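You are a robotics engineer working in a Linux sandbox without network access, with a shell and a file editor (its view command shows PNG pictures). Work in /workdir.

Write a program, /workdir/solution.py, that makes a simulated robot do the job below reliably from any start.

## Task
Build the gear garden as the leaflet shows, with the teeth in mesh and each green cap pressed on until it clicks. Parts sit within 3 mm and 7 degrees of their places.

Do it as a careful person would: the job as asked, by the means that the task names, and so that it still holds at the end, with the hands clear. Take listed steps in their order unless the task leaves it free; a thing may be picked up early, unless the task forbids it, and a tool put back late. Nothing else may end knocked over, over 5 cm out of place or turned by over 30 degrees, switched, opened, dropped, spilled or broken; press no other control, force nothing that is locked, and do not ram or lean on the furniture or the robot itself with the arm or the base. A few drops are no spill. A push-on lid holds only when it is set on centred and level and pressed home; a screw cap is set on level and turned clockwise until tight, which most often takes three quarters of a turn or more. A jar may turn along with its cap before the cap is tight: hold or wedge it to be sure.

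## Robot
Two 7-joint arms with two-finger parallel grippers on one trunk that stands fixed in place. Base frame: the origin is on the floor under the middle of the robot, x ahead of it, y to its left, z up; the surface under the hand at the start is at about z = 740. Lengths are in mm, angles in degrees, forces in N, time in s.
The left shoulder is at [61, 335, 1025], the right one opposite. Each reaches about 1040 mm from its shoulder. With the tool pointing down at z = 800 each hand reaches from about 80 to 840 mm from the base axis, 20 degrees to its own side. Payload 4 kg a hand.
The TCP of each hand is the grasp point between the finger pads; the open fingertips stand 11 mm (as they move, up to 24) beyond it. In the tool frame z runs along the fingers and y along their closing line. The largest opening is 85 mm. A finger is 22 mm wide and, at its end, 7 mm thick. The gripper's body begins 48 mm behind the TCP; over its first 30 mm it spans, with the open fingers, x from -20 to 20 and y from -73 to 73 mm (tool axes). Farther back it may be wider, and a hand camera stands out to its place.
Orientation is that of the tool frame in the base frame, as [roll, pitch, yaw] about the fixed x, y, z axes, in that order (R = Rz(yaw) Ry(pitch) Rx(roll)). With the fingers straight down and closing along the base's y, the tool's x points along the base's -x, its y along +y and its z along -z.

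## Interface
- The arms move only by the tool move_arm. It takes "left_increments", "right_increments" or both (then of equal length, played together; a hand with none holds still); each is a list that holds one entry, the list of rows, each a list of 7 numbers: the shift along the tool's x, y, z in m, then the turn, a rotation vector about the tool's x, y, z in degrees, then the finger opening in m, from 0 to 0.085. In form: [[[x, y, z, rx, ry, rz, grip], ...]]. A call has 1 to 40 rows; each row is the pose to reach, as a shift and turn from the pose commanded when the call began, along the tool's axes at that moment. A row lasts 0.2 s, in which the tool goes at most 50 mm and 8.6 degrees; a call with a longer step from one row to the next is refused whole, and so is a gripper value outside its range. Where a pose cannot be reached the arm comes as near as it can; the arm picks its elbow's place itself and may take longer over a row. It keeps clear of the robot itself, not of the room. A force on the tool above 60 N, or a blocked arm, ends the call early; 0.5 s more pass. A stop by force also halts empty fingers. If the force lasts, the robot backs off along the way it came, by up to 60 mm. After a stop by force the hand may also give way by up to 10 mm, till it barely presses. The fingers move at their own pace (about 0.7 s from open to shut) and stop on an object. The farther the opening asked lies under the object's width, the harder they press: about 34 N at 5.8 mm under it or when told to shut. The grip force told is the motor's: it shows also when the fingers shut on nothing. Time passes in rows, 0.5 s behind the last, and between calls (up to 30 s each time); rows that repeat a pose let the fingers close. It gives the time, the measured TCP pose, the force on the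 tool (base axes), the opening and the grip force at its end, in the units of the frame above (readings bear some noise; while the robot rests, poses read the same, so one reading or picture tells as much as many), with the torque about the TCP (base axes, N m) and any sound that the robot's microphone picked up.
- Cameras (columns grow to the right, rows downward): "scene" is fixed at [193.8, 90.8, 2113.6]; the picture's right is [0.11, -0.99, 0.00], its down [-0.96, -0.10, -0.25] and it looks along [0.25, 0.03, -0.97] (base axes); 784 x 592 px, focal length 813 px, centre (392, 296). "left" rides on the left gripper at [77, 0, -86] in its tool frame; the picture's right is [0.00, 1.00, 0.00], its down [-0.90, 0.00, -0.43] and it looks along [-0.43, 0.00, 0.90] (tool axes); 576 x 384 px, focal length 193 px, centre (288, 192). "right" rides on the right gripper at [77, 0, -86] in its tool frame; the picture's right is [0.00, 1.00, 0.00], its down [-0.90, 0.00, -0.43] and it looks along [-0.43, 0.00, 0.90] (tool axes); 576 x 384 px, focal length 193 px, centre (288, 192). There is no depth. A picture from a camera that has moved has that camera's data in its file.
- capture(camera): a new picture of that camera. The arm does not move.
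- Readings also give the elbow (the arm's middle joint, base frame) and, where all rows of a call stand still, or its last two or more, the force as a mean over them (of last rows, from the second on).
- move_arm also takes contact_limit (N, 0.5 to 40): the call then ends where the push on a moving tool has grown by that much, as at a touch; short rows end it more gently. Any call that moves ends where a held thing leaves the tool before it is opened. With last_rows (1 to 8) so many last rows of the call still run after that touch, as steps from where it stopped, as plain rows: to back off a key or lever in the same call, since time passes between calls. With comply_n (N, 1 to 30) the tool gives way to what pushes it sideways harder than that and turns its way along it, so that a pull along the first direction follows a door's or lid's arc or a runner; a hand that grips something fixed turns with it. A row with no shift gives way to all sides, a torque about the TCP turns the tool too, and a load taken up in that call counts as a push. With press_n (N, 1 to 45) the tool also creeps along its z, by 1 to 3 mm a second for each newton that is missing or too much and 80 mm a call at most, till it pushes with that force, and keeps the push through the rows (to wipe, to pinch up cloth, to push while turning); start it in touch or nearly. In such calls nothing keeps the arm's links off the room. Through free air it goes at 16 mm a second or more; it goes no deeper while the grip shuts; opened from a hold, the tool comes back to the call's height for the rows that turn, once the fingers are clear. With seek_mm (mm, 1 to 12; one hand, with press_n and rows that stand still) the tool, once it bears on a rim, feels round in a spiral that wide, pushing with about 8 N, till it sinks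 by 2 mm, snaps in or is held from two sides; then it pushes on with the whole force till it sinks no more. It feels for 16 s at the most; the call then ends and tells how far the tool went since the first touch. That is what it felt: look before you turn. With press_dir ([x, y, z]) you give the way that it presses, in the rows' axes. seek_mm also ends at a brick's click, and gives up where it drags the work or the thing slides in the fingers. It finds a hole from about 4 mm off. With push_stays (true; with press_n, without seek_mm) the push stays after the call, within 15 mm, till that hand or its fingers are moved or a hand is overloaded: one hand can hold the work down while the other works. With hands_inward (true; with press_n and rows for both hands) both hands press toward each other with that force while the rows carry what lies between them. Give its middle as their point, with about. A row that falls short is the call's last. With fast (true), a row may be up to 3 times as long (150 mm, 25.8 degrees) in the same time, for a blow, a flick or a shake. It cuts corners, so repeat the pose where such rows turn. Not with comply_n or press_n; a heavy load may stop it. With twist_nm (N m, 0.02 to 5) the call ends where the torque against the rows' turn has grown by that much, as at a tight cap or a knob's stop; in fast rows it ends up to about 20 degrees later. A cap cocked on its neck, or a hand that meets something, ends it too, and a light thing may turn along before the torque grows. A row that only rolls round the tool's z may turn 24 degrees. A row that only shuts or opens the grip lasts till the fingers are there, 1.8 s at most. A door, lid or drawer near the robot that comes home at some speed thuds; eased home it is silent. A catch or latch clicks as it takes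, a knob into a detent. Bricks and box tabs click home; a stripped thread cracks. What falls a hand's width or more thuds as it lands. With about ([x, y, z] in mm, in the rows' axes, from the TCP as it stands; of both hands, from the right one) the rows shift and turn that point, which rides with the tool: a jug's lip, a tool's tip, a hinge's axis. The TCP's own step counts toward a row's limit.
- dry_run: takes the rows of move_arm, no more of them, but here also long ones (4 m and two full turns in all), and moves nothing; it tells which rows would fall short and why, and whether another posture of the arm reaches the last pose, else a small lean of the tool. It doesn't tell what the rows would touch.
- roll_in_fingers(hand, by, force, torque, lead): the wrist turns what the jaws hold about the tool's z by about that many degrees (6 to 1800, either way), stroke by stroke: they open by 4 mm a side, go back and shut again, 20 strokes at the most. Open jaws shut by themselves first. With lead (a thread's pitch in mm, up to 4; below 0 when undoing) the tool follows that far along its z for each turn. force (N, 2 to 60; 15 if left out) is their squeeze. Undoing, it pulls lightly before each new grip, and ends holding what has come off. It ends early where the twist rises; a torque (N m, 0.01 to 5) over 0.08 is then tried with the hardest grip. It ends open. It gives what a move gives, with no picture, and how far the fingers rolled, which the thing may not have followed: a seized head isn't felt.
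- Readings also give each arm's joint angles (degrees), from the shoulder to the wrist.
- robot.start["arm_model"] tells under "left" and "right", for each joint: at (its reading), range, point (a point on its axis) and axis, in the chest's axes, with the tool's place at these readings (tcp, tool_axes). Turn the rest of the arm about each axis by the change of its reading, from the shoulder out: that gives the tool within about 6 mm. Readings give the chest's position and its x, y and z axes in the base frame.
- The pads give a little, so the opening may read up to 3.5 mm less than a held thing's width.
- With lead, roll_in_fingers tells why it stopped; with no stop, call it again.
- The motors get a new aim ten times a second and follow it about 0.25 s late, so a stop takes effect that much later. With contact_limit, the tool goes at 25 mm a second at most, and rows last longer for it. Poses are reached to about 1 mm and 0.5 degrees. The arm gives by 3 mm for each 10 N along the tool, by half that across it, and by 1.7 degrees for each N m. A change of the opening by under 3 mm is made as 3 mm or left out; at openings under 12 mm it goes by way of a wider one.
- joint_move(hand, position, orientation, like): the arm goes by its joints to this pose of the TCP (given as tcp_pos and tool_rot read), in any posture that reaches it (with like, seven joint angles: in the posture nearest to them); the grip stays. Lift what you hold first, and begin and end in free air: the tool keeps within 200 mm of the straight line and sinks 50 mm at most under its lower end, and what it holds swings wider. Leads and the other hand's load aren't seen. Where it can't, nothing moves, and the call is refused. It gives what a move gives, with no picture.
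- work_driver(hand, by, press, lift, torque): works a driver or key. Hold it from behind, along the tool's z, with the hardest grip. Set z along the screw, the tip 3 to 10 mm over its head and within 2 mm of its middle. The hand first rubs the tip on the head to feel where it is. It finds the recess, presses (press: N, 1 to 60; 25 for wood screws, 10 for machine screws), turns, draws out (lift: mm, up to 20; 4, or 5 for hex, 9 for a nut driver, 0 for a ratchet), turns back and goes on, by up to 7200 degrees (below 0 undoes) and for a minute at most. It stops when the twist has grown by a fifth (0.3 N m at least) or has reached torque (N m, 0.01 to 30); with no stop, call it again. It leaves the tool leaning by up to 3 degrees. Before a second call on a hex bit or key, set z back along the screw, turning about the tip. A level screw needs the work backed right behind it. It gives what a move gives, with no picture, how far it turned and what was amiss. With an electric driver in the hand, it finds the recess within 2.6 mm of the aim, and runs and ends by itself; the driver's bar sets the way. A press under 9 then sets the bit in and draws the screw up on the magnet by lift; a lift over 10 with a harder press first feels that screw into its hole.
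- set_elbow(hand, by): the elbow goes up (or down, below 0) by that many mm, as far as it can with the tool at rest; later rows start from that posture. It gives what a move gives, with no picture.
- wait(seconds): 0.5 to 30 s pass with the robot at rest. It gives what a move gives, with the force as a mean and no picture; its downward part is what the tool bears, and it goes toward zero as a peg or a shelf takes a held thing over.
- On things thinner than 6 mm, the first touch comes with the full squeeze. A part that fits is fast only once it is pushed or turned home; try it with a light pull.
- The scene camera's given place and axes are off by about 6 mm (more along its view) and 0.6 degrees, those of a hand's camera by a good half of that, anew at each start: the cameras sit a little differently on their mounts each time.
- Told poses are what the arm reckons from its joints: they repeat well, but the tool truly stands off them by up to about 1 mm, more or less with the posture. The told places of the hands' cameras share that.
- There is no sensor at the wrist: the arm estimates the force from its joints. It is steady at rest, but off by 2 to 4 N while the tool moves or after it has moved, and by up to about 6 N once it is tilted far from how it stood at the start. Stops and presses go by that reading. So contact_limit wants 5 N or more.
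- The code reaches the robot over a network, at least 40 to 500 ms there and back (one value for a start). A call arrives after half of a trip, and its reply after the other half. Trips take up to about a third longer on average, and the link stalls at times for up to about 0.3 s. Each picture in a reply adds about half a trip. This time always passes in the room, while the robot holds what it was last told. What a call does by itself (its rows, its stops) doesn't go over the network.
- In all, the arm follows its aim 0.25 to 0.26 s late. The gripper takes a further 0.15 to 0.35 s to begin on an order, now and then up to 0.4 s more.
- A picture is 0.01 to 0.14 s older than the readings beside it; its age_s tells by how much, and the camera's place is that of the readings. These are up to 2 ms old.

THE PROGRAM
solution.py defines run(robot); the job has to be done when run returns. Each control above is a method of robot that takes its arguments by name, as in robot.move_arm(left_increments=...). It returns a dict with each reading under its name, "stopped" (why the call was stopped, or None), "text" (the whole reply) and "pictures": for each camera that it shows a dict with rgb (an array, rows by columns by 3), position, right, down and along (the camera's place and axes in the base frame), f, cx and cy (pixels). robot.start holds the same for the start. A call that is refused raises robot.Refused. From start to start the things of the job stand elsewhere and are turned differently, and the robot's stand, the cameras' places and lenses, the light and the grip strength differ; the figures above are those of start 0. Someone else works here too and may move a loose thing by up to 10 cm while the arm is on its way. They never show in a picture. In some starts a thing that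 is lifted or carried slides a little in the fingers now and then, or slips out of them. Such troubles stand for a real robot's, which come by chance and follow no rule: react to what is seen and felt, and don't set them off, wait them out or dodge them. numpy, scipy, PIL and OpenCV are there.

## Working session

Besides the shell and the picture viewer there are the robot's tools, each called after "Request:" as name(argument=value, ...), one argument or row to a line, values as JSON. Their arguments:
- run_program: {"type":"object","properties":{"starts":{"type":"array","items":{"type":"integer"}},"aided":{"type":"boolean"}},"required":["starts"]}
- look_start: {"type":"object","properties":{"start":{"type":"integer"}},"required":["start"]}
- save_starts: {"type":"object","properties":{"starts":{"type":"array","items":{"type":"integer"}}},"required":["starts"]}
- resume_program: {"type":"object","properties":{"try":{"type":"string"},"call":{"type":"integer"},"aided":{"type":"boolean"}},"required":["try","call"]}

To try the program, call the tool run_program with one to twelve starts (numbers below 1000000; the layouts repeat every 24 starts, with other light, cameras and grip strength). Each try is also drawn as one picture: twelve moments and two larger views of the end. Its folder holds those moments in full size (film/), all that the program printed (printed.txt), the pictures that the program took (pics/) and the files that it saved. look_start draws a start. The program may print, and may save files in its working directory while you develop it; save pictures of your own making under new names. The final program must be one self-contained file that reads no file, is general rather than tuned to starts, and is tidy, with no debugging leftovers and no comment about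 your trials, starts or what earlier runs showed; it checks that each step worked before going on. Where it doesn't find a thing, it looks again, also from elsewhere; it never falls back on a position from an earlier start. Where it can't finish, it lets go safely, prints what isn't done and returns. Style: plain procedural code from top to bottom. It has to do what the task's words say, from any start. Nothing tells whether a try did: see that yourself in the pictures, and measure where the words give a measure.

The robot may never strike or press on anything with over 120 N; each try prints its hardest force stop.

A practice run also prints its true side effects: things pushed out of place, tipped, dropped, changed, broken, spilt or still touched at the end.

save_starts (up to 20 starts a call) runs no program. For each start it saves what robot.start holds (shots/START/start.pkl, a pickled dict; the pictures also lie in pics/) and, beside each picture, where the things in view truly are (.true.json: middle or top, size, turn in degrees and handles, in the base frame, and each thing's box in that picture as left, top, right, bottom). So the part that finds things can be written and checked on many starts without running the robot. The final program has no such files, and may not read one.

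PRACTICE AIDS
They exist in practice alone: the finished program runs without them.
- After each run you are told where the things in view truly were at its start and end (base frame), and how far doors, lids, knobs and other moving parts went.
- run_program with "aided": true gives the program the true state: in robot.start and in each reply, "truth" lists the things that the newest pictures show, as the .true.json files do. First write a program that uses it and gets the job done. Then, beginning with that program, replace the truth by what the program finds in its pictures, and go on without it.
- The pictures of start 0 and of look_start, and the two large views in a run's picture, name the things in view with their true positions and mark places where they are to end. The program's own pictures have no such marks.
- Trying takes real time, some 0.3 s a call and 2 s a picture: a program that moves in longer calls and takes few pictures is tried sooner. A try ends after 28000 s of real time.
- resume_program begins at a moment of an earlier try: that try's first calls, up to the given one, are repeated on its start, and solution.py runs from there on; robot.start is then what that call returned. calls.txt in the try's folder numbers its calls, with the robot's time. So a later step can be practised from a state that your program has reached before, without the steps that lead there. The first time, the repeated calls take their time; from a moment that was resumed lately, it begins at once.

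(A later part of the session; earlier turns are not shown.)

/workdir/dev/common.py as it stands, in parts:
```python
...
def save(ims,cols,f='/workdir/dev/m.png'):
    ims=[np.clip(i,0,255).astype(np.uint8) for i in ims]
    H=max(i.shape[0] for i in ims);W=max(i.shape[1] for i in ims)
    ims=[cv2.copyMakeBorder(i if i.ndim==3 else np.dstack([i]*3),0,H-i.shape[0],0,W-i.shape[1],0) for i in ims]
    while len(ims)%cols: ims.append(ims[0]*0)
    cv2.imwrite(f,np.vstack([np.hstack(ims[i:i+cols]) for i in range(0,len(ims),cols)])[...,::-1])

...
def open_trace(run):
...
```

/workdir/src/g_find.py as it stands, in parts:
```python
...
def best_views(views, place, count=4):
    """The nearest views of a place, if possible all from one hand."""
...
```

Request:
run_program(
  starts=[75,76,82,79,73,74,80,83],
  aided=true,
)

```text
start 75: the program ran to its end; ended at 1073 s after 1056 calls; force stops 0; side effects: none; picture: runs/031_start75/film.png
truly, at the start (base frame, mm): wooden axle middle [523.0, -52.0, 781.0], turned -90.0 degrees; red gear middle [474.0, 481.0, 770.0], turned -103.0 degrees; wooden axle middle [423.0, -93.0, 765.0], turned 25.0 degrees; yellow gear middle [752.0, 138.0, 761.0], turned -93.0 degrees; wooden axle middle [580.0, -252.0, 748.0], turned 17.0 degrees; blue gear middle [775.0, 362.0, 757.0], turned -35.0 degrees; wooden axle middle [434.0, -161.0, 765.0], turned 148.0 degrees; orange gear middle [449.0, 267.0, 757.0], turned -108.0 degrees; wooden axle middle [450.0, -19.0, 765.0], turned -77.0 degrees; purple gear middle [731.0, 516.0, 761.0], turned 34.0 degrees; wooden axle middle [711.0, -191.0, 774.0], turned -159.0 degrees; pink gear middle [640.0, 439.0, 761.0], turned 6.0 degrees; daisy disc middle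 [763.0, -95.0, 765.0], turned -90.0 degrees; axle cap middle [618.0, -153.0, 757.0], turned 85.0 degrees; axle cap middle [766.0, -209.0, 750.0], turned 4.0 degrees; axle cap middle [754.0, -11.0, 757.0], turned -171.0 degrees
truly, at the end (base frame, mm): red gear middle [585.0, 269.0, 796.0], turned -103.0 degrees; yellow gear middle [624.0, 235.0, 787.0], turned 121.0 degrees; blue gear middle [608.0, 192.0, 783.0], turned -62.0 degrees; orange gear middle [638.0, 157.0, 787.0], turned -58.0 degrees; purple gear middle [616.0, 111.0, 787.0], turned 12.0 degrees; pink gear middle [590.0, 61.0, 787.0], turned -5.0 degrees; daisy disc middle [608.0, 192.0, 795.0], turned -30.0 degrees; axle cap middle [638.0, 157.0, 809.0], turned 87.0 degrees; axle cap middle [590.0, 62.0, 809.0], turned 58.0 degrees; axle cap middle [608.0, 192.0, 809.0], turned -160.0 degrees; axle cap middle [585.0, 268.0, 809.0], turned -137.0 degrees; axle cap middle [624.0, 235.0, 809.0], turned 12.0 degrees; axle cap middle [616.0, 111.0, 809.0], turned -65.0 degrees; yellow t-shirt middle [570.0, -475.0, 762.0], its own corners (two of the hem, then the upper outer ends) [[520.0, -498.0, 743.0], [574.0, -469.0, 742.0], [603.0, -537.0, 741.0], [526.0, -360.0, 741.0]], the middle of its top edge [615.0, -440.0, 742.0], 22% lying open; towel middle [534.0, 690.0, 764.0], its own corners [[489.0, 815.0, 741.0], [589.0, 708.0, 741.0], [419.0, 608.0, 745.0], [560.0, 799.0, 767.0]], 16% lying open; axle holder middle [548.0, -97.0, 759.0], turned -90.0 degrees
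Setback: the spot for the axle is not free
Setback: the right hand was stopped: stopped in row 4 (right hand): the held thing left the tool; the commanded pose is now the measured one
The gear garden is built.

start 76: the program ran to its end; ended at 1217 s after 1266 calls; force stops 0; side effects: none; picture: runs/031_start76/film.png
truly, at the start (base frame, mm): wooden axle middle [522.0, -3.0, 763.0], turned 108.0 degrees; red gear middle [631.0, 475.0, 770.0], turned -90.0 degrees; wooden axle middle [472.0, -72.0, 774.0], turned 149.0 degrees; yellow gear middle [755.0, 109.0, 761.0], turned 61.0 degrees; wooden axle middle [763.0, 25.0, 774.0], turned 151.0 degrees; blue gear middle [509.0, 473.0, 757.0], turned -8.0 degrees; wooden axle middle [709.0, 244.0, 774.0], turned 77.0 degrees; orange gear middle [561.0, 359.0, 761.0], turned 94.0 degrees; wooden axle middle [579.0, -244.0, 748.0], turned -167.0 degrees; purple gear middle [771.0, 495.0, 761.0], turned -82.0 degrees; wooden axle middle [702.0, -112.0, 774.0], turned -5.0 degrees; pink gear middle [755.0, 337.0, 761.0], turned 152.0 degrees; daisy disc middle [763.0, -95.0, 765.0], turned -90.0 degrees; axle cap middle [649.0, -176.0, 757.0], turned -155.0 degrees; axle cap middle [480.0, -193.0, 757.0], turned -97.0 degrees; axle cap middle [656.0, -79.0, 757.0], turned -51.0 degrees
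truly, at the end (base frame, mm): red gear middle [585.0, 268.0, 796.0], turned -92.0 degrees; yellow gear middle [624.0, 235.0, 787.0], turned -75.0 degrees; blue gear middle [608.0, 192.0, 783.0], turned 25.0 degrees; orange gear middle [638.0, 157.0, 787.0], turned -119.0 degrees; purple gear middle [616.0, 111.0, 787.0], turned -126.0 degrees; pink gear middle [590.0, 62.0, 787.0], turned 161.0 degrees; daisy disc middle [609.0, 193.0, 795.0], turned -27.0 degrees; axle cap middle [585.0, 268.0, 809.0], turned -101.0 degrees; axle cap middle [624.0, 235.0, 809.0], turned -91.0 degrees; axle cap middle [638.0, 157.0, 809.0], turned -45.0 degrees; axle cap middle [608.0, 192.0, 810.0], turned -1.0 degrees; axle cap middle [590.0, 62.0, 809.0], turned 154.0 degrees; axle cap middle [616.0, 111.0, 809.0], turned -140.0 degrees; yellow t-shirt middle [570.0, -475.0, 762.0], its own corners (two of the hem, then the upper outer ends) [[519.0, -498.0, 743.0], [574.0, -469.0, 742.0], [602.0, -537.0, 741.0], [526.0, -360.0, 741.0]], the middle of its top edge [615.0, -440.0, 742.0], 22% lying open; towel middle [534.0, 690.0, 764.0], its own corners [[489.0, 815.0, 741.0], [590.0, 708.0, 741.0], [419.0, 608.0, 745.0], [560.0, 799.0, 767.0]], 16% lying open; axle holder middle [548.0, -97.0, 759.0], turned -90.0 degrees
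Setback: the cap is not where it was
Setback: the cap is not where it was
Setback: the right hand was stopped: stopped in row 10 (right hand): the held thing left the tool; the commanded pose is now the measured one
The gear garden is built.

start 82: the program ran to its end; ended at 1321 s after 1191 calls; force stops 0; side effects: none; picture: runs/031_start82/film.png
truly, at the start (base frame, mm): wooden axle middle [425.0, -93.0, 765.0], turned -60.0 degrees; red gear middle [631.0, 425.0, 770.0], turned -90.0 degrees; wooden axle middle [426.0, -134.0, 765.0], turned -115.0 degrees; yellow gear middle [758.0, 162.0, 761.0], turned 92.0 degrees; wooden axle middle [703.0, -254.0, 765.0], turned 147.0 degrees; blue gear middle [533.0, 342.0, 757.0], turned 68.0 degrees; wooden axle middle [565.0, -231.0, 763.0], turned -163.0 degrees; orange gear middle [411.0, 127.0, 752.0], turned 35.0 degrees; wooden axle middle [606.0, -136.0, 774.0], turned -117.0 degrees; purple gear middle [772.0, 382.0, 761.0], turned 110.0 degrees; wooden axle middle [739.0, -66.0, 774.0], turned 37.0 degrees; pink gear middle [626.0, 307.0, 761.0], turned -86.0 degrees; daisy disc middle [763.0, -145.0, 765.0], turned -90.0 degrees; axle cap middle [730.0, -6.0, 757.0], turned -21.0 degrees; axle cap middle [457.0, -237.0, 750.0], turned 90.0 degrees; axle cap middle [766.0, -204.0, 757.0], turned 170.0 degrees
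truly, at the end (base frame, mm): red gear middle [585.0, 218.0, 796.0], turned -89.0 degrees; yellow gear middle [624.0, 186.0, 787.0], turned 102.0 degrees; blue gear middle [608.0, 142.0, 783.0], turned 136.0 degrees; orange gear middle [638.0, 107.0, 787.0], turned 145.0 degrees; purple gear middle [616.0, 60.0, 787.0], turned 87.0 degrees; pink gear middle [590.0, 12.0, 787.0], turned -57.0 degrees; daisy disc middle [608.0, 142.0, 795.0], turned -30.0 degrees; axle cap middle [608.0, 142.0, 809.0], turned -11.0 degrees; axle cap middle [624.0, 185.0, 809.0], turned 93.0 degrees; axle cap middle [616.0, 61.0, 809.0], turned -178.0 degrees; axle cap middle [590.0, 11.0, 809.0], turned 93.0 degrees; axle cap middle [585.0, 218.0, 809.0], turned -17.0 degrees; axle cap middle [638.0, 107.0, 809.0], turned -79.0 degrees; yellow t-shirt middle [570.0, -525.0, 762.0], its own corners (two of the hem, then the upper outer ends) [[520.0, -548.0, 743.0], [574.0, -519.0, 742.0], [603.0, -587.0, 741.0], [526.0, -410.0, 741.0]], the middle of its top edge [615.0, -490.0, 742.0], 22% lying open; towel middle [534.0, 640.0, 764.0], its own corners [[489.0, 765.0, 741.0], [589.0, 658.0, 741.0], [419.0, 558.0, 745.0], [560.0, 749.0, 767.0]], 16% lying open; axle holder middle [548.0, -147.0, 759.0], turned -90.0 degrees
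Setback: the left hand was stopped: stopped in row 5 (left hand): the held thing left the tool; the commanded pose is now the measured one
Setback: the left hand was stopped: stopped in row 5 (left hand): the held thing left the tool; the commanded pose is now the measured one
Setback: the left hand was stopped: stopped in row 6 (left hand): the held thing left the tool; the commanded pose is now the measured one
The gear garden is built.

start 79: the program ran to its end; ended at 1035 s after 946 calls; force stops 0; side effects: none; picture: runs/031_start79/film.png
truly, at the start (base frame, mm): wooden axle middle [523.0, -52.0, 781.0], turned -90.0 degrees; red gear middle [763.0, 342.0, 770.0], turned -48.0 degrees; wooden axle middle [483.0, -98.0, 774.0], turned 54.0 degrees; yellow gear middle [715.0, 157.0, 761.0], turned -91.0 degrees; wooden axle middle [431.0, -161.0, 765.0], turned -30.0 degrees; blue gear middle [452.0, 457.0, 754.0], turned -97.0 degrees; wooden axle middle [551.0, -14.0, 774.0], turned -66.0 degrees; orange gear middle [375.0, 345.0, 752.0], turned 178.0 degrees; wooden axle middle [430.0, -6.0, 765.0], turned 94.0 degrees; purple gear middle [766.0, 491.0, 761.0], turned 149.0 degrees; wooden axle middle [742.0, -5.0, 774.0], turned -122.0 degrees; pink gear middle [570.0, 422.0, 761.0], turned -13.0 degrees; daisy disc middle [763.0, -95.0, 765.0], turned -90.0 degrees; axle cap middle [689.0, -107.0, 757.0], turned 19.0 degrees; axle cap middle [473.0, -15.0, 757.0], turned -85.0 degrees; axle cap middle [615.0, -210.0, 750.0], turned 6.0 degrees
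truly, at the end (base frame, mm): red gear middle [585.0, 268.0, 796.0], turned -52.0 degrees; yellow gear middle [624.0, 236.0, 787.0], turned -90.0 degrees; blue gear middle [609.0, 192.0, 783.0], turned 71.0 degrees; orange gear middle [638.0, 158.0, 787.0], turned -134.0 degrees; purple gear middle [616.0, 111.0, 787.0], turned 122.0 degrees; pink gear middle [590.0, 62.0, 787.0], turned -29.0 degrees; daisy disc middle [608.0, 192.0, 795.0], turned 19.0 degrees; axle cap middle [638.0, 157.0, 809.0], turned 9.0 degrees; axle cap middle [624.0, 235.0, 809.0], turned -87.0 degrees; axle cap middle [585.0, 268.0, 809.0], turned -12.0 degrees; axle cap middle [608.0, 192.0, 809.0], turned 100.0 degrees; axle cap middle [590.0, 62.0, 809.0], turned 35.0 degrees; axle cap middle [616.0, 111.0, 809.0], turned 92.0 degrees; yellow t-shirt middle [570.0, -475.0, 762.0], its own corners (two of the hem, then the upper outer ends) [[520.0, -498.0, 743.0], [574.0, -469.0, 742.0], [603.0, -537.0, 741.0], [526.0, -360.0, 741.0]], the middle of its top edge [615.0, -440.0, 742.0], 22% lying open; towel middle [534.0, 690.0, 764.0], its own corners [[489.0, 815.0, 741.0], [589.0, 708.0, 741.0], [419.0, 608.0, 745.0], [560.0, 799.0, 767.0]], 16% lying open; axle holder middle [548.0, -97.0, 759.0], turned -90.0 degrees
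The gear garden is built.

start 73: the program ran to its end; ended at 1105 s after 942 calls; force stops 0; side effects: none; picture: runs/031_start73/film.png
truly, at the start (base frame, mm): wooden axle middle [488.0, -67.0, 774.0], turned -13.0 degrees; red gear middle [631.0, 475.0, 770.0], turned -90.0 degrees; wooden axle middle [449.0, -81.0, 765.0], turned -161.0 degrees; yellow gear middle [515.0, 391.0, 761.0], turned -157.0 degrees; wooden axle middle [666.0, -260.0, 748.0], turned 46.0 degrees; blue gear middle [412.0, 429.0, 748.0], turned -1.0 degrees; wooden axle middle [749.0, 51.0, 774.0], turned 144.0 degrees; orange gear middle [404.0, 332.0, 752.0], turned 18.0 degrees; wooden axle middle [459.0, -136.0, 765.0], turned -134.0 degrees; purple gear middle [776.0, 464.0, 761.0], turned 7.0 degrees; wooden axle middle [770.0, -189.0, 774.0], turned -28.0 degrees; pink gear middle [738.0, 380.0, 761.0], turned -168.0 degrees; daisy disc middle [763.0, -95.0, 765.0], turned -90.0 degrees; axle cap middle [773.0, 220.0, 757.0], turned -10.0 degrees; axle cap middle [610.0, -193.0, 757.0], turned 61.0 degrees; axle cap middle [747.0, 96.0, 757.0], turned -80.0 degrees
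truly, at the end (base frame, mm): red gear middle [585.0, 269.0, 796.0], turned -86.0 degrees; yellow gear middle [624.0, 236.0, 787.0], turned 96.0 degrees; blue gear middle [608.0, 192.0, 783.0], turned -6.0 degrees; orange gear middle [638.0, 157.0, 787.0], turned 97.0 degrees; purple gear middle [616.0, 111.0, 787.0], turned -32.0 degrees; pink gear middle [590.0, 62.0, 787.0], turned -168.0 degrees; daisy disc middle [608.0, 192.0, 795.0], turned -39.0 degrees; axle cap middle [585.0, 268.0, 809.0], turned -43.0 degrees; axle cap middle [590.0, 62.0, 809.0], turned 66.0 degrees; axle cap middle [624.0, 236.0, 809.0], turned -77.0 degrees; axle cap middle [638.0, 157.0, 809.0], turned -6.0 degrees; axle cap middle [608.0, 192.0, 809.0], turned -1.0 degrees; axle cap middle [616.0, 111.0, 809.0], turned -153.0 degrees; yellow t-shirt middle [570.0, -475.0, 762.0], its own corners (two of the hem, then the upper outer ends) [[520.0, -498.0, 743.0], [574.0, -469.0, 742.0], [603.0, -537.0, 741.0], [526.0, -360.0, 741.0]], the middle of its top edge [615.0, -440.0, 742.0], 22% lying open; towel middle [534.0, 690.0, 764.0], its own corners [[489.0, 815.0, 741.0], [589.0, 708.0, 741.0], [419.0, 608.0, 745.0], [560.0, 799.0, 767.0]], 16% lying open; axle holder middle [548.0, -97.0, 759.0], turned -90.0 degrees
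The gear garden is built.

start 74: the program ran to its end; ended at 2796 s after 3283 calls; force stops 0; side effects: none; picture: runs/031_start74/film.png
truly, at the start (base frame, mm): wooden axle middle [492.0, -103.0, 774.0], turned 178.0 degrees; red gear middle [645.0, 493.0, 770.0], turned 83.0 degrees; wooden axle middle [445.0, -80.0, 765.0], turned -164.0 degrees; yellow gear middle [750.0, 267.0, 761.0], turned 54.0 degrees; wooden axle middle [453.0, -121.0, 765.0], turned 1.0 degrees; blue gear middle [549.0, 442.0, 757.0], turned 153.0 degrees; wooden axle middle [697.0, -121.0, 774.0], turned -27.0 degrees; orange gear middle [395.0, 235.0, 752.0], turned -24.0 degrees; wooden axle middle [510.0, -182.0, 763.0], turned -31.0 degrees; purple gear middle [756.0, 446.0, 761.0], turned 94.0 degrees; wooden axle middle [487.0, -17.0, 774.0], turned 179.0 degrees; pink gear middle [631.0, 380.0, 761.0], turned -5.0 degrees; daisy disc middle [763.0, -95.0, 765.0], turned -90.0 degrees; axle cap middle [753.0, -147.0, 757.0], turned -124.0 degrees; axle cap middle [748.0, 97.0, 757.0], turned -11.0 degrees; axle cap middle [702.0, -80.0, 757.0], turned -46.0 degrees
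truly, at the end (base frame, mm): wooden axle middle [638.0, 158.0, 783.0], turned -172.0 degrees; red gear middle [584.0, 268.0, 796.0], turned 66.0 degrees; wooden axle middle [608.0, 192.0, 783.0], turned -158.0 degrees; yellow gear middle [623.0, 235.0, 787.0], turned -42.0 degrees; wooden axle middle [616.0, 111.0, 783.0], turned 6.0 degrees; blue gear middle [608.0, 192.0, 783.0], turned -146.0 degrees; wooden axle middle [590.0, 62.0, 783.0], turned -24.0 degrees; orange gear middle [638.0, 157.0, 787.0], turned 48.0 degrees; wooden axle middle [585.0, 268.0, 783.0], turned -96.0 degrees; purple gear middle [616.0, 111.0, 787.0], turned 31.0 degrees; wooden axle middle [624.0, 236.0, 783.0], turned -176.0 degrees; pink gear middle [590.0, 62.0, 787.0], turned 9.0 degrees; daisy disc middle [763.0, -95.0, 765.0], turned -90.0 degrees; axle cap middle [753.0, -147.0, 757.0], turned -124.0 degrees; axle cap middle [748.0, 97.0, 757.0], turned -11.0 degrees; axle cap middle [702.0, -80.0, 757.0], turned -46.0 degrees
Setback: no way was found to fetch the daisy
Setback: no way was found to fetch the daisy
Setback: no way was found to fetch the daisy
Setback: no way was found to fetch the daisy
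Setback: no way was found to fetch the daisy
Setback: no way was found to fetch the daisy
Setback: no way was found to fetch the daisy
Setback: no way was found to fetch the daisy
Setback: no way was found to fetch the daisy
Setback: no way was found to fetch the daisy
Setback: no way was found to fetch the daisy
Setback: no way was found to fetch the daisy
Not done: daisy (1 not in place), cap (6 not in place)

start 80: the program ran to its end; ended at 2870 s after 3677 calls; force stops 0; side effects: none; picture: runs/031_start80/film.png
truly, at the start (base frame, mm): wooden axle middle [450.0, -48.0, 765.0], turned 74.0 degrees; red gear middle [629.0, 491.0, 770.0], turned 175.0 degrees; wooden axle middle [523.0, -97.0, 781.0], turned -90.0 degrees; yellow gear middle [764.0, 374.0, 761.0], turned -32.0 degrees; wooden axle middle [436.0, -177.0, 765.0], turned -91.0 degrees; blue gear middle [453.0, 396.0, 754.0], turned -7.0 degrees; wooden axle middle [621.0, -97.0, 774.0], turned 176.0 degrees; orange gear middle [424.0, 209.0, 752.0], turned 56.0 degrees; wooden axle middle [754.0, 145.0, 774.0], turned -13.0 degrees; purple gear middle [765.0, 524.0, 761.0], turned -153.0 degrees; wooden axle middle [547.0, -181.0, 774.0], turned 51.0 degrees; pink gear middle [431.0, 505.0, 752.0], turned 127.0 degrees; daisy disc middle [763.0, -95.0, 765.0], turned -90.0 degrees; axle cap middle [491.0, -6.0, 757.0], turned -153.0 degrees; axle cap middle [749.0, -154.0, 757.0], turned 124.0 degrees; axle cap middle [628.0, -12.0, 757.0], turned -78.0 degrees
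truly, at the end (base frame, mm): wooden axle middle [585.0, 268.0, 783.0], turned 71.0 degrees; red gear middle [629.0, 491.0, 770.0], turned 175.0 degrees; wooden axle middle [523.0, -97.0, 781.0], turned -90.0 degrees; yellow gear middle [764.0, 374.0, 761.0], turned -32.0 degrees; wooden axle middle [624.0, 235.0, 783.0], turned -86.0 degrees; blue gear middle [453.0, 396.0, 754.0], turned -7.0 degrees; wooden axle middle [616.0, 111.0, 783.0], turned 159.0 degrees; orange gear middle [424.0, 209.0, 752.0], turned 56.0 degrees; wooden axle middle [637.0, 157.0, 783.0], turned -67.0 degrees; purple gear middle [765.0, 524.0, 761.0], turned -153.0 degrees; wooden axle middle [589.0, 62.0, 783.0], turned 42.0 degrees; pink gear middle [431.0, 505.0, 752.0], turned 127.0 degrees; daisy disc middle [763.0, -95.0, 765.0], turned -90.0 degrees; axle cap middle [491.0, -6.0, 757.0], turned -153.0 degrees; axle cap middle [749.0, -154.0, 757.0], turned 124.0 degrees; axle cap middle [628.0, -12.0, 757.0], turned -78.0 degrees
Setback: no way was found to fetch the axle
Setback: no way was found to fetch the axle
Setback: no way was found to fetch the axle
Setback: no way was found to fetch the axle
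Setback: no way was found to fetch the axle
Setback: no way was found to fetch the axle
Setback: no way was found to fetch the axle
Setback: no way was found to fetch the axle
Setback: no way was found to fetch the axle
Setback: no way was found to fetch the axle
Setback: no way was found to fetch the axle
Setback: no way was found to fetch the axle
Not done: axle (1 not in place), blue gear (1 not in place), yellow gear (1 not in place), red gear (1 not in place), orange gear (1 not in place), purple gear (1 not in place), pink gear (1 not in place), daisy (1 not in place), cap (6 not in place)

start 83: the program ran to its end; ended at 1139 s after 1209 calls; force stops 0; side effects: none; picture: runs/031_start83/film.png
truly, at the start (base frame, mm): wooden axle middle [403.0, -18.0, 748.0], turned 108.0 degrees; red gear middle [626.0, 458.0, 770.0], turned 177.0 degrees; wooden axle middle [479.0, -100.0, 774.0], turned -78.0 degrees; yellow gear middle [599.0, 373.0, 761.0], turned -108.0 degrees; wooden axle middle [689.0, -118.0, 774.0], turned -5.0 degrees; blue gear middle [708.0, 383.0, 757.0], turned 102.0 degrees; wooden axle middle [744.0, 145.0, 774.0], turned 170.0 degrees; orange gear middle [419.0, 294.0, 752.0], turned -126.0 degrees; wooden axle middle [609.0, -176.0, 774.0], turned 48.0 degrees; purple gear middle [729.0, 475.0, 761.0], turned -22.0 degrees; wooden axle middle [712.0, -194.0, 774.0], turned -73.0 degrees; pink gear middle [380.0, 391.0, 752.0], turned -136.0 degrees; daisy disc middle [763.0, -95.0, 765.0], turned -90.0 degrees; axle cap middle [617.0, -138.0, 757.0], turned 93.0 degrees; axle cap middle [743.0, 46.0, 757.0], turned 85.0 degrees; axle cap middle [726.0, -38.0, 757.0], turned 0.0 degrees
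truly, at the end (base frame, mm): red gear middle [584.0, 269.0, 796.0], turned 153.0 degrees; yellow gear middle [623.0, 236.0, 787.0], turned 142.0 degrees; blue gear middle [607.0, 193.0, 783.0], turned 102.0 degrees; orange gear middle [637.0, 157.0, 787.0], turned -39.0 degrees; purple gear middle [615.0, 112.0, 787.0], turned -91.0 degrees; pink gear middle [589.0, 62.0, 787.0], turned -25.0 degrees; daisy disc middle [608.0, 193.0, 795.0], turned -41.0 degrees; axle cap middle [589.0, 62.0, 809.0], turned 106.0 degrees; axle cap middle [623.0, 236.0, 809.0], turned 82.0 degrees; axle cap middle [637.0, 157.0, 809.0], turned 17.0 degrees; axle cap middle [608.0, 193.0, 809.0], turned -139.0 degrees; axle cap middle [585.0, 269.0, 809.0], turned 123.0 degrees; axle cap middle [616.0, 112.0, 809.0], turned -23.0 degrees; yellow t-shirt middle [570.0, -475.0, 762.0], its own corners (two of the hem, then the upper outer ends) [[520.0, -498.0, 743.0], [574.0, -469.0, 742.0], [603.0, -537.0, 741.0], [526.0, -360.0, 741.0]], the middle of its top edge [615.0, -440.0, 742.0], 22% lying open; towel middle [534.0, 690.0, 764.0], its own corners [[489.0, 815.0, 741.0], [589.0, 708.0, 741.0], [419.0, 608.0, 745.0], [560.0, 799.0, 767.0]], 16% lying open; axle holder middle [548.0, -97.0, 759.0], turned -90.0 degrees
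Setback: the red gear is not where it was
Setback: the pink gear would not go on its seat
The gear garden is built.
```

```bash
cd /workdir && grep -n "daisy\|blocks\|cannot\|TROUBLE" runs/031_start74/log.txt | cut -c1-260 | head -30; echo ------; head -50 runs/031_start80/log.txt | cut -c1-260
```

```text
3:  125  108 blocks [([514.0, 25.0], [674.0, 305.0], 771), ([468.0, -191.0], [960.0, 523.0], 749), ([830.0, 5.0], [1106.0, 373.0], 769), ([836.0, 5.0], [1112.0, 373.0], 789)] 17
18:  125  282 find_parts 20 views, to #37 missing {'axle': 3, 'orange': 1, 'daisy': 1}
21:  249  404 find_parts 20 views, to #65 missing {'axle': 2, 'daisy': 1}
22:  332  489 find_parts 18 views, to #85 missing {'axle': 2, 'daisy': 1}
26:  386  534 find_parts 2 views, to #93 missing {'axle': 2, 'daisy': 1}
28:  399  563 find_parts 4 views, to #97 missing {'axle': 1, 'daisy': 1}
29:  485  656 find_parts 20 views, to #123 missing {'axle': 1, 'daisy': 1}
30:  561  733 find_parts 18 views, to #143 missing {'axle': 1, 'daisy': 1}
33:  612  777 find_parts 2 views, to #151 missing {'axle': 2, 'daisy': 1}
35:  625  807 find_parts 4 views, to #155 missing {'axle': 1, 'daisy': 1}
36:  708  899 find_parts 20 views, to #179 missing {'axle': 1, 'daisy': 1}
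37:  782  975 find_parts 18 views, to #197 missing {'axle': 1, 'daisy': 1}
40:  826 1010 find_parts 2 views, to #203 missing {'daisy': 1}
47:  860 1043 find_parts 2 views, to #208 missing {'daisy': 1}
49:  874 1055 find_parts 2 views, to #210 missing {'daisy': 1}
56:  906 1087 find_parts 2 views, to #215 missing {'daisy': 1}
58:  924 1106 find_parts 2 views, to #217 missing {'daisy': 1}
67:  966 1153 find_parts 2 views, to #222 missing {'daisy': 1}
69:  975 1160 find_parts 2 views, to #224 missing {'daisy': 1}
76: 1006 1193 find_parts 2 views, to #229 missing {'daisy': 1}
78: 1014 1199 find_parts 2 views, to #231 missing {'daisy': 1}
85: 1046 1235 find_parts 2 views, to #236 missing {'daisy': 1}
87: 1052 1242 find_parts 2 views, to #238 missing {'daisy': 1}
94: 1083 1281 find_parts 2 views, to #243 missing {'daisy': 1}
96: 1090 1288 find_parts 2 views, to #245 missing {'daisy': 1}
104: 1121 1328 find_parts 2 views, to #250 missing {'daisy': 1}
106: 1128 1336 find_parts 2 views, to #252 missing {'daisy': 1}
113: 1161 1381 find_parts 2 views, to #257 missing {'daisy': 1}
115: 1170 1390 find_parts 2 views, to #259 missing {'daisy': 1}
122: 1201 1427 find_parts 2 views, to #264 missing {'daisy': 1}
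------
   40   30 calibrate left (array([595.1, 165.4, 770.7]), 0.09780234966431639) [ 0.8  4.5 -4.4  0.3  0.2 -0.1]
   98   79 calibrate right (array([592.9, 166.3, 772.6]), 1.8197000956142588) [-5.5  0.9 -2.6  1.3  1.1 -2.5]
  117  110 blocks [([515.0, 25.0], [675.0, 306.0], 771), ([468.0, -193.0], [964.0, 524.0], 749), ([506.0, -163.0], [590.0, -32.0], 770), ([831.0, -46.0], [1101.0, 376.0], 769)] 18
  117  272   found 0.69 red [628.8 491.2 760. ] t0 h176 err [-0.2  0.2 -1. ] t0 yaw 0.5
  117  272   found 0.74 yellow [764.  373.9 759.8] t0 h13 err [-0.  -0.1 -1.2] t0 yaw 0.1
  117  272   found 0.67 blue [453.3 396.3 753.9] t13 h30 err [ 0.3  0.3 -0.1] t12 yaw 1.3
  117  272   found 0.50 orange [423.4 209.1 751.1] t0 h12 err [-0.6  0.1 -0.9] t0 yaw 0.5
  117  272   found 0.65 purple [764.8 524.3 759.4] t0 h-3 err [-0.2  0.3 -1.6] t0 yaw -0.2
  117  272   found 0.40 pink [431.1 505.5 752.6] t0 h19 err [0.1 0.5 0.6] t0 yaw 0.2
  117  272   found 0.65 cap [766.7  90.4 757.8] t0 h148
  117  272   found 0.49 cap [628.4 -10.  759.5] t0 h90 err [0.4 2.  2.5] t0
  117  272   found 0.48 cap [488.9  -7.8 752.3] t0 h73 err [-2.1 -1.8 -4.7] t0
  117  272   found 0.59 axle [753.9 145.2 774.7] t0 h115 err [-0.1  0.2  0.7] t0
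  117  272 find_parts 20 views, to #37 missing {'axle': 5, 'daisy': 1, 'cap': 3}
  157  297    refit #39 True 0.50 pink [430.7 505.6 751.6] t0 h19 err [-0.3  0.6 -0.4] t0 yaw 0.3
  157  300 find_parts 2 views, to #39 missing {'axle': 5, 'daisy': 1, 'cap': 3}
  170  310    refit #41 True 0.42 cap [627.6  -9.  758.7] t0 h171 err [-0.4  3.   1.7] t0
  170  324   found 0.49 cap [630.3  -5.1 771.8] t27 h103
  170  324   found 0.47 axle [626.9 -96.7 774.7] t0 h-178 err [5.9 0.3 0.7] t0
  170  324   found 0.42 axle [528.2 -96.9 787.2] t0 h24 err [5.2 0.1 6.2] t0
  170  324 find_parts 2 views, to #41 missing {'axle': 3, 'daisy': 1, 'cap': 2}
  189  337    refit #43 False 0.48 cap [488.9  -7.8 752.3] t0 h73 err [-2.1 -1.8 -4.7] t0
  189  337    forget cap [488.9  -7.8 752.3] t0 h73 err [-2.1 -1.8 -4.7] t0 None
  189  347   found 0.55 cap [494.3  -3.9 760.5] t0 h170 err [3.3 2.1 3.5] t0
  189  347   found 0.49 cap [ 463.3 -132.4  751.7] t90 h-173
  189  347 find_parts 2 views, to #43 missing {'axle': 3, 'daisy': 1, 'cap': 1}
  238  409   found 0.47 daisy [762.8 -92.6 767.6] t0 h2 err [-0.2  2.4  2.6] t0 yaw 2.4
  238  409   found 0.53 cap [715.2 -53.2 759.2] t0 h-147
  238  409   found 0.45 axle [ 547.1 -178.2  777.1] t0 h-176 err [0.1 2.8 3.1] t0
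  238  409   found 0.38 axle [617.6 -88.6 788. ] t0 h-177
  238  409 find_parts 5 views, to #58 missing {'axle': 1}
  263  426    refit #60 True 0.37 axle [620.1 -97.6 792.3] t6 h-124
  263  426    refit #60 False 0.47 axle [626.9 -96.7 774.7] t0 h-178 err [5.9 0.3 0.7] t0
  263  426    forget axle [626.9 -96.7 774.7] t0 h-178 err [5.9 0.3 0.7] t0 None
  263  426    refit #60 False 0.42 cap [627.6  -9.  758.7] t0 h171 err [-0.4  3.   1.7] t0
  263  426    forget cap [627.6  -9.  758.7] t0 h171 err [-0.4  3.   1.7] t0 None
  263  426    refit #60 False 0.49 cap [630.3  -5.1 771.8] t27 h103
  263  426    forget cap [630.3  -5.1 771.8] t27 h103 None
  263  437   found 0.53 cap [629.1  -8.5 756.8] t0 h174 err [ 1.1  3.5 -0.2] t0
  263  437 find_parts 2 views, to #60 missing {'axle': 2, 'cap': 1}
  331  509   found 0.37 axle [ 439.4 -175.7  765.9] t0 h-147 err [3.4 1.3 0.9] t0
  331  509   found 0.37 axle [453.  -49.4 772.5] t0 h-136 err [ 3.  -1.4  7.5] t0
  331  509 find_parts 20 views, to #84 missing {'cap': 1}
  358  530    refit #88 True 0.41 axle [ 546.6 -179.1  771.4] t0 h-103 err [-0.4  1.9 -2.6] t0
  358  530   found 0.50 cap [ 752.2 -151.5  760. ] t0 h-94 err [3.2 2.5 3. ] t0
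  358  530 find_parts 2 views, to #88 missing {}
  358  531 PLAN axle right cost 1.1 pick [ 546.6 -180.6  790.4] lean 0v side 87 open 21.8 | place [591.1  61.  803.6] lean 0v side 92 5  w 11.8
  368  538    grip 0.0 -> 12.0 21.8
  372  543    in hand #90 12.0 axle [582.3   0.5 855.1] t0 h-154 err [ 0.3 -1.5  0.1] t0 | moved [-4.3 -0.  -2.8] [-0.   0.1  0. ] 
  372  543    seat 5 offset [-1.9 -0.2  0. ]
```

```bash
cd /workdir && sed -n '50,110p' runs/031_start80/log.txt | cut -c1-200
```

```text
  372  543    seat 5 offset [-1.9 -0.2  0. ]
  380  553    lower short 0.4 xy [ 0.5 -0.8] F [ 0.1 -2.   1. ]
  388  560    refit #93 True 0.47 axle [591.   63.1 780.6] t0 h-115 err [ 1.   1.1 -2.4] t0
  388  560 find_parts 2 views, to #93 missing {}
  400  571    refit #95 True 0.53 axle [ 436.2 -176.8  764.2] t0 h-45 err [ 0.2  0.2 -0.8] t0
  400  571    refit #95 False 0.49 cap [ 463.3 -132.4  751.7] t90 h-173
  400  571    forget cap [ 463.3 -132.4  751.7] t90 h-173 None
  400  571   found 0.73 cap [ 455.2 -134.   748.5] t90 h-170
  400  571 find_parts 2 views, to #95 missing {}
  400  572 PLAN axle left cost 0.8 pick [ 436.2 -176.8  783.2] lean 0v side -15 open 21.8 | place [623.9 235.6 801.7] lean 0v side -10 1  w 11.8
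  411  579    grip 0.0 -> 11.5 22.2
  416  586    in hand #97 11.5 axle [544.4 249.3 851.3] t1 h-4 err [-0.6  0.3 -0.7] t0 | moved [-0.1 -0.   0.1] [-0.  -1.2 -0. ] 
  416  586    seat 1 offset [-0.3  0.   0. ]
  424  595    lower short 10.5 xy [ 0.1 -0.2] F [1.9 0.3 2. ]
  426  598    lower short 12.1 xy [0.1 0.2] F [ 0.6 -0.1  2.5]
  430  602    lower short 0.1 xy [0.8 0.1] F [2.  2.1 3.9]
  437  608    refit #100 True 0.72 axle [624.1 235.8 781.7] t0 h6 err [ 0.1  0.8 -1.3] t0
  437  608 find_parts 2 views, to #100 missing {}
  446  616    refit #102 True 0.44 axle [621.3 -95.6 772.7] t0 h-114 err [ 0.3  1.4 -1.3] t0
  446  616 find_parts 2 views, to #102 missing {}
  446  617 PLAN axle right cost 1.5 pick [618.9 -99.1 793.2] lean 10^ side 56 open 21.8 | place [612.6 109.7 805.1] lean 10^ side 42 4  w 11.8
  455  623    grip 0.0 -> 12.0 22.1
  459  628    in hand #104 12.0 axle [571.4  73.7 853.7] t1 h49 err [-0.6 -0.3 -0.3] t1 | moved [-2.8  0.  -1.7] [ 0.  -0.6  0.1] 
  459  628    seat 4 offset [1.1 0.1 0. ]
  467  636    lower short 11.8 xy [ 0.5 -0.4] F [-2.2 -0.4  2.3]
  470  639    lower short 11.8 xy [-0.6  0.6] F [-1.1 -0.5  0.3]
  473  643    lower short 9.8 xy [ 0.1 -0.9] F [-0.8  0.  -0.4]
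  476  646    lower short 11.7 xy [-0.1  0.5] F [-1.7  0.  -0.2]
  478  649    lower short 11.8 xy [ 0.2 -0.1] F [-0.8  0.   0. ]
  481  652    lower short 11.6 xy [0.5 0. ] F [-1.2 -0.8  0.5]
  484  656    lower short 11.6 xy [-0.3 -0.2] F [-0.5 -0.7  0. ]
  487  660    lower short 11.4 xy [0.1 0. ] F [-0.5 -0.4  0. ]
  491  664    lower short 0.1 xy [ 0.2 -0.4] F [1.2 0.2 1.3]
  498  671    refit #107 True 0.42 axle [618.  111.4 782.5] t0 h127 err [ 2.   0.4 -0.5] t0
  498  671 find_parts 2 views, to #107 missing {}
  509  681    refit #109 False 0.42 axle [528.2 -96.9 787.2] t0 h24 err [5.2 0.1 6.2] t0
  509  681    forget axle [528.2 -96.9 787.2] t0 h24 err [5.2 0.1 6.2] t0 None
  509  681    refit #109 False 0.37 axle [453.  -49.4 772.5] t0 h-136 err [ 3.  -1.4  7.5] t0
  509  681    forget axle [453.  -49.4 772.5] t0 h-136 err [ 3.  -1.4  7.5] t0 None
  509  687   found 0.42 axle [612.3  99.4 796.6] t0 h177
  509  687 find_parts 2 views, to #109 missing {'axle': 1}
  530  708 find_parts 4 views, to #113 missing {'axle': 1}
  565  743 find_parts 5 views, to #122 missing {'axle': 1}
  632  812 find_parts 20 views, to #144 missing {'axle': 1}
  696  878 find_parts 18 views, to #164 missing {'axle': 1}
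  722  901    refit #168 False 0.42 axle [612.3  99.4 796.6] t0 h177
  722  901    forget axle [612.3  99.4 796.6] t0 h177 None
  722  906   found 0.44 axle [450.6 -47.2 764.9] t0 h-31 err [ 0.6  0.8 -0.1] t0
  722  906 find_parts 2 views, to #168 missing {'axle': 1}
  745  929   found 0.38 axle [ 517.4 -106.6  777.3] t95 h-110 err [-5.6 -9.6 -3.7] t0
  745  929 find_parts 5 views, to #173 missing {}
  754  937    refit #175 False 0.38 axle [ 517.4 -106.6  777.3] t95 h-110 err [-5.6 -9.6 -3.7] t0
  754  937    forget axle [ 517.4 -106.6  777.3] t95 h-110 err [-5.6 -9.6 -3.7] t0 None
  754  942 find_parts 2 views, to #175 missing {'axle': 1}
  807 1002 find_parts 20 views, to #195 missing {'axle': 1}
  852 1044    refit #199 False 0.39 axle [453.6 -43.9 774.9] t0 h149 err [3.6 4.1 9.9] t0
  852 1044    forget axle [453.6 -43.9 774.9] t0 h149 err [3.6 4.1 9.9] t0 None
  852 1045    refit #199 False 0.55 cap [494.3  -3.9 760.5] t0 h170 err [3.3 2.1 3.5] t0
  852 1045    forget cap [494.3  -3.9 760.5] t0 h170 err [3.3 2.1 3.5] t0 None
  852 1052   found 0.73 cap [491.1  -5.6 756.9] t0 h-117 err [ 0.1  0.4 -0.1] t0
  852 1052 find_parts 2 views, to #199 missing {'axle': 1}
```

```bash
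cd /workdir && cat src/c_camera.py src/d_board.py; head -3 runs/031_*/log.txt | grep -v blocks | cut -c1-150 | grep -v '^$'
```

```text
# ---------------------------------------------------------------- cameras

def place_camera(view, mount):
    position, axes = view["tool"]
    view["at"] = position + axes @ (CAMERA_AT + mount[:3])
    view["axes"] = axes @ CAMERA_AXES @ turn(mount[3:])
    return view


def make_view(hand, picture, tool, gap):
    view = dict(hand=hand, rgb=np.asarray(picture["rgb"], np.uint8), f=float(picture["f"]), tool=tool, gap=gap,
                centre=np.array([picture["cx"] - 0.5, picture["cy"] - 0.5]))
    return place_camera(view, state[hand]["mount"])


def take_view(hand):
    picture = state["robot"].capture(camera=hand)["pictures"][hand]
    return make_view(hand, picture, measured(hand), gap_of(hand))


def project(view, points):
    q = (points - view["at"]) @ view["axes"]
    return q[..., :2] / np.maximum(q[..., 2:], 1.0) * view["f"] + view["centre"]


def on_plane(view, pixels, z):
    """Where the rays through these pixels meet the level z."""
    flat = (np.asarray(pixels, float) - view["centre"]) / view["f"]
    rays = np.concatenate([flat, np.ones(flat.shape[:-1] + (1,))], -1) @ view["axes"].T
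    return view["at"] + rays * ((z - view["at"][2]) / np.minimum(rays[..., 2:], -1e-3))


def sample(image, pixels):
    """The image at any array of pixel positions."""
    flat = np.asarray(pixels, np.float32).reshape(-1, 2)
    count = len(flat)
    flat = np.concatenate([flat, np.zeros((512 - count % 512, 2), np.float32)]).reshape(-1, 512, 2)
    values = cv2.remap(image, flat, None, cv2.INTER_LINEAR, borderMode=cv2.BORDER_REPLICATE)
    return values.reshape((-1,) + image.shape[2:])[:count].reshape(pixels.shape[:-1] + image.shape[2:])


def in_sight(view, points):
    """Which points are inside the picture and not hidden by the hand's own fingers."""
    pixels = project(view, points)
    inside = np.all((pixels > 3) & (pixels < np.array(view["rgb"].shape[1::-1]) - 4), -1)
    position, axes = view["tool"]
    eye = (view["at"] - position) @ axes
    ray = (points - view["at"]) @ axes
    tip, half = tip_depth(view["gap"]), view["gap"] / 2
    with np.errstate(divide="ignore", invalid="ignore"):
        share = (14 - eye[0]) / ray[..., 0]
        between = abs(eye[1] + share * ray[..., 1]) < min(half - 0.6, 12)
        hidden = (share > 0) & (share < 1) & (eye[2] + share * ray[..., 2] < np.where(between, -42, tip - 37))
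        for side in (-1, 1):
            near = (np.array([-12, side * (half - 0.6), tip - 40]) - eye) / ray
            far = (np.array([12.5, side * (half + 9), tip + 1.2]) - eye) / ray
            enter = np.minimum(near, far).max(-1)
            hidden |= (enter < np.maximum(near, far).min(-1)) & (enter > 0) & (enter < 1)
    return inside & ~hidden & ((points - view["at"]) @ view["axes"][:, 2] > 20)


def smooth(view):
    if "smooth" not in view:
        view["smooth"] = cv2.GaussianBlur(view["rgb"].astype(np.float32), (0, 0), 0.6)
    return view["smooth"]


def grid_points(low, high, z, pitch):
    x, y = np.meshgrid(np.arange(low[0], high[0], pitch), np.arange(low[1], high[1], pitch), indexing="ij")
    return np.stack([x, y, np.full(x.shape, float(z))], -1)


def camera_pose(target, side, lean, height, ahead=0.0):
    """The tool pose that has the camera that high over a target, which lies `ahead` towards the fingers."""
    axes = tool_axes(side, lean)
    return np.asarray(target, float) + height * UP + ahead * level(side) - axes @ CAMERA_AT, axes


# ---------------------------------------------------------------- board and calibration

def board_outlines(view, z):
    """Poses that the board may have, judged by the strip of grass along its long side."""
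    points = grid_points((250, -450), (950, 750), z, 2.0)
    r, g, b = np.moveaxis(sample(smooth(view), project(view, points)) + 1, -1, 0)
    for greenness in (1.2, 1.1, 1.35):
        grass = in_sight(view, points) & (g > greenness * np.maximum(r, b))
        labels, count = ndimage.label(cv2.morphologyEx(grass.astype(np.uint8), cv2.MORPH_OPEN, np.ones((5, 5))))
        for label in range(1, count + 1):
            middle, size, angle = cv2.minAreaRect(points[labels == label][:, :2].astype(np.float32))
            if abs(max(size) - GRASS_LENGTH) < 20 and min(size) < 50:
                for extra in (0, 180):
                    axes = turn(UP * (angle + extra + (0 if size[0] < size[1] else 90)))
                    yield np.array([*middle, z]) + (BOARD_SIZE[0] / 2 - 4 - min(size) / 2) * axes[:, 0], axes


def board_from_holes(numbers, places):
    """The level pose of the board that puts these holes at these places."""
    model, places = HOLES[numbers], np.asarray(places)
    a, b = model - model.mean(0), places[:, :2] - places[:, :2].mean(0)
    axes = turn(UP * heading([np.sum(a * b), np.sum(a[:, 0] * b[:, 1] - a[:, 1] * b[:, 0])]))
    return places.mean(0) - axes @ [*model.mean(0), 0], axes


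def find_board(view, z):
    for board in board_outlines(view, z):
        found = holes_in(view, board, 12)
        if len(found) >= 4:
            return board_from_holes(list(found), on_plane(view, list(found.values()), z))
    return None


def holes_in(view, board, search):
    pixels = [find_hole(view, place, -board[1][:, 0], search) for place in hole_places(board)]
    return {number: pixel for number, pixel in enumerate(pixels) if pixel is not None}


def hole_places(board):
    return board[0] + np.c_[HOLES, np.zeros(len(HOLES))] @ board[1].T


def find_hole(view, place, stem, search):
    """The pixel of a hole's middle near the given place, or None. Its stem leaves it along `stem`."""
    blue = smooth(view)[..., 2].copy()
    grain = np.linalg.norm(place - view["at"]) / view["f"]
    spokes = np.array([level(a) for a in heading(stem) + np.linspace(45, 315, 25)])
    radii = np.arange(1.0, HOLE_RADIUS + 1.5 + 2.2 * grain, 0.1)
    shifts = grid_points((-search, -search), (search + 0.1, search + 0.1), 0, 1.0).reshape(-1, 1, 3)
    inner = sample(blue, project(view, place + shifts + 2 * spokes[::2])).max(1)
    outer = sample(blue, project(view, place + shifts + radii[-5] * spokes[::2])).min(1)
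    middle = place + shifts[np.argmax((outer - inner) / (outer + 20)), 0]
    basis = np.c_[spokes[:, :2], np.ones(len(spokes))]
    for _ in range(3):
        profile = sample(blue, project(view, middle + spokes[:, None] * radii[:, None]))
        dark, light = profile[:, :5].mean(1), profile[:, -8:].mean(1)
        if np.min(light - dark) < 15:
            return None
        radius = radii[0] + 0.1 * np.clip((light[:, None] - profile) / (light - dark)[:, None], -0.2, 1.2).sum(1)
        circle = np.linalg.lstsq(basis, radius, rcond=None)[0]
        middle = middle + [circle[0], circle[1], 0]
    is_round = np.std(radius - basis @ circle) < 0.1 + 0.2 * grain and abs(circle[2] - HOLE_RADIUS) < 0.4 + 0.5 * grain
    return project(view, middle) if is_round and in_sight(view, middle + 8 * spokes).all() else None


def pad_edges(views, mount):
    """Points on the open fingers' outline, where the pictures show them and the direction across each edge."""
    edges = np.concatenate([PAD_EDGES, PAD_EDGES * [1, -1, 1]])
    along = np.repeat(edges[:, 1] - edges[:, 0], 6, 0)
    points = np.repeat(edges[:, 0], 6, 0) + along * np.tile(np.linspace(0, 1, 6), 6)[:, None]
    camera = place_camera(dict(views[0], tool=(np.zeros(3), np.eye(3))), mount)
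    backdrop = np.percentile([view["rgb"].mean(-1) for view in views], 75, axis=0).astype(np.float32)
    pixels = project(camera, points)
    across = unit(project(camera, points + unit(along)) - pixels)[:, ::-1] * [-1, 1]
    steps = np.arange(-4, 4.01, 0.1)
    profile = sample(cv2.GaussianBlur(backdrop, (0, 0), 0.6), pixels[:, None] + across[:, None] * steps[:, None])
    slope = np.abs(ndimage.gaussian_filter1d(profile, 4, order=1, axis=1))
    return camera, points, pixels + across * steps[slope.argmax(1)][:, None], across


def calibrate(hand, views, board):
    """Finds how the hand's camera sits on its mount, and the board as this arm sees it."""
    mount = np.zeros(6)
    for search, with_pads in ((12, False), (4, False), (3, True)):
        sights = [(view, holes_in(place_camera(view, mount), board, search)) for view in views]
        sights = [(view, list(found), np.array(list(found.values()))) for view, found in sights if found]
        if len(sights) < 5:
            return None
        camera, points, pixels, across = pad_edges(views, mount)

        def misfit(x):
            holes = hole_places((x[6:9], turn(UP * x[9])))
            errors = [(project(place_camera(view, x[:6]), holes[numbers]) - seen).ravel()
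                      for view, numbers, seen in sights]
            pads = np.sum((project(place_camera(camera, x[:6]), points) - pixels) * across, 1)
            return np.concatenate(errors + [with_pads * 1.5 * pads, x[:6] / [30, 30, 30, 4, 4, 4]])

        fit = least_squares(misfit, np.r_[mount, board[0], heading(board[1][:, 0])], loss="cauchy", f_scale=0.6)
        mount, board = fit.x[:6], (fit.x[6:9], turn(UP * fit.x[9]))
    if np.median(np.abs(fit.fun)) > 0.6:
        return None
    state[hand].update(mount=mount, board=board)
    for view in views:
        place_camera(view, mount)
    return board


==> runs/031_start73/log.txt <==
   43   34 calibrate left (array([595. , 165.8, 770.4]), 0.11330794797403719) [-3.8 -4.4  4.1 -0.  -0.2  0.3]
  112   89 calibrate right (array([595.3, 165.3, 772.2]), -0.03598542239808602) [ 1.   0.9 -4.7  0.   0.3 -0.1]
==> runs/031_start74/log.txt <==
   40   32 calibrate left (array([594.2, 164.7, 771. ]), -0.020597608186917433) [-1.3 -0.3 -4.3  0.1  0.1  0.1]
  104   83 calibrate right (array([594.8, 165.7, 770.4]), -0.0072762317754049375) [ 2.4  1.6  0.8 -0.3 -0.1 -0. ]
==> runs/031_start75/log.txt <==
   38   30 calibrate left (array([595.5, 165.2, 771. ]), 0.09270452963422135) [-0.9  0.5  2.8 -0.5  0.1  0.2]
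   92   77 calibrate right (array([595.5, 164.8, 771.3]), -0.08880974766498799) [-2.2  2.1 -0.2 -0.2  0.1  0. ]
==> runs/031_start76/log.txt <==
   38   31 calibrate left (array([594.8, 164.9, 770.4]), 0.23827679505608607) [ 0.   1.3 -4.5 -0.1  0.3 -0.4]
   90   77 calibrate right (array([595. , 165.5, 771.1]), 0.02572049806166536) [ 1.7 -2.2 -0.3 -0.1  0.2 -0.1]
==> runs/031_start79/log.txt <==
   40   32 calibrate left (array([595.5, 165.9, 771.4]), 0.21550811239185824) [-1.4 -0.5  6.7 -0.2  0.2  0. ]
  103   84 calibrate right (array([594.7, 164.9, 770.7]), 0.07318566041934593) [ 4.   1.8 -5.6 -0.1 -0.1 -0.1]
==> runs/031_start80/log.txt <==
   40   30 calibrate left (array([595.1, 165.4, 770.7]), 0.09780234966431639) [ 0.8  4.5 -4.4  0.3  0.2 -0.1]
   98   79 calibrate right (array([592.9, 166.3, 772.6]), 1.8197000956142588) [-5.5  0.9 -2.6  1.3  1.1 -2.5]
==> runs/031_start82/log.txt <==
   46   35 calibrate left (array([594.9, 115.8, 771. ]), 0.106571999047416) [-0.8 -2.1 -3.1 -0.2  0.2  0.1]
  112   89 calibrate right (array([595.2, 115.3, 771. ]), 0.11148746743002518) [ 5.5  2.1 -7.   0.1  0.3 -0.1]
==> runs/031_start83/log.txt <==
   39   31 calibrate left (array([594.9, 165.6, 770.7]), 0.2342483063217061) [-2.2 -0.1  2.3  0.3 -0.2 -0.1]
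   94   79 calibrate right (array([594.8, 165.9, 771.6]), 0.18267336423324212) [-1.7  0.7 -1.   0.1  0.4  0.1]
```

```bash
cd /workdir/dev && rm -f m.png && cat > t61.py <<'E'
from common import *
ims=[]
for run in ('031_start74','031_start80'):
    V=open_trace(run)
    print([(i,v['hand'][0]) for i,v in enumerate(V[:39]) if v])
    vs=best_views(V[1:38],np.array([763,-95,765.]),2)
    ims+=[v['rgb'] for v in vs]
    if run=='031_start74': ims+=[V[1]['rgb'],V[3]['rgb']]
save(ims,2)
E
timeout 200 python t61.py
```

```text
[(1, 'l'), (2, 'l'), (3, 'l'), (4, 'l'), (5, 'l'), (6, 'l'), (7, 'l'), (8, 'l'), (9, 'l'), (10, 'l'), (11, 'l'), (12, 'l'), (13, 'l'), (14, 'l'), (15, 'l'), (16, 'l'), (17, 'l'), (18, 'l'), (19, 'l'), (20, 'l'), (21, 'l'), (22, 'r'), (23, 'r'), (24, 'r'), (25, 'r'), (26, 'r'), (27, 'r'), (28, 'r'), (29, 'r'), (30, 'r'), (31, 'r'), (32, 'r'), (33, 'r'), (34, 'r'), (35, 'r'), (36, 'r'), (37, 'r'), (38, 'l')]
[(1, 'l'), (2, 'l'), (3, 'l'), (4, 'l'), (5, 'l'), (6, 'l'), (7, 'l'), (8, 'l'), (9, 'l'), (10, 'l'), (11, 'l'), (12, 'l'), (13, 'l'), (14, 'l'), (15, 'l'), (16, 'l'), (17, 'l'), (18, 'l'), (19, 'l'), (20, 'l'), (21, 'l'), (22, 'r'), (23, 'r'), (24, 'r'), (25, 'r'), (26, 'r'), (27, 'r'), (28, 'r'), (29, 'r'), (30, 'r'), (31, 'r'), (32, 'r'), (33, 'r'), (34, 'r'), (35, 'r'), (36, 'r'), (37, 'r'), (38, 'l')]
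```

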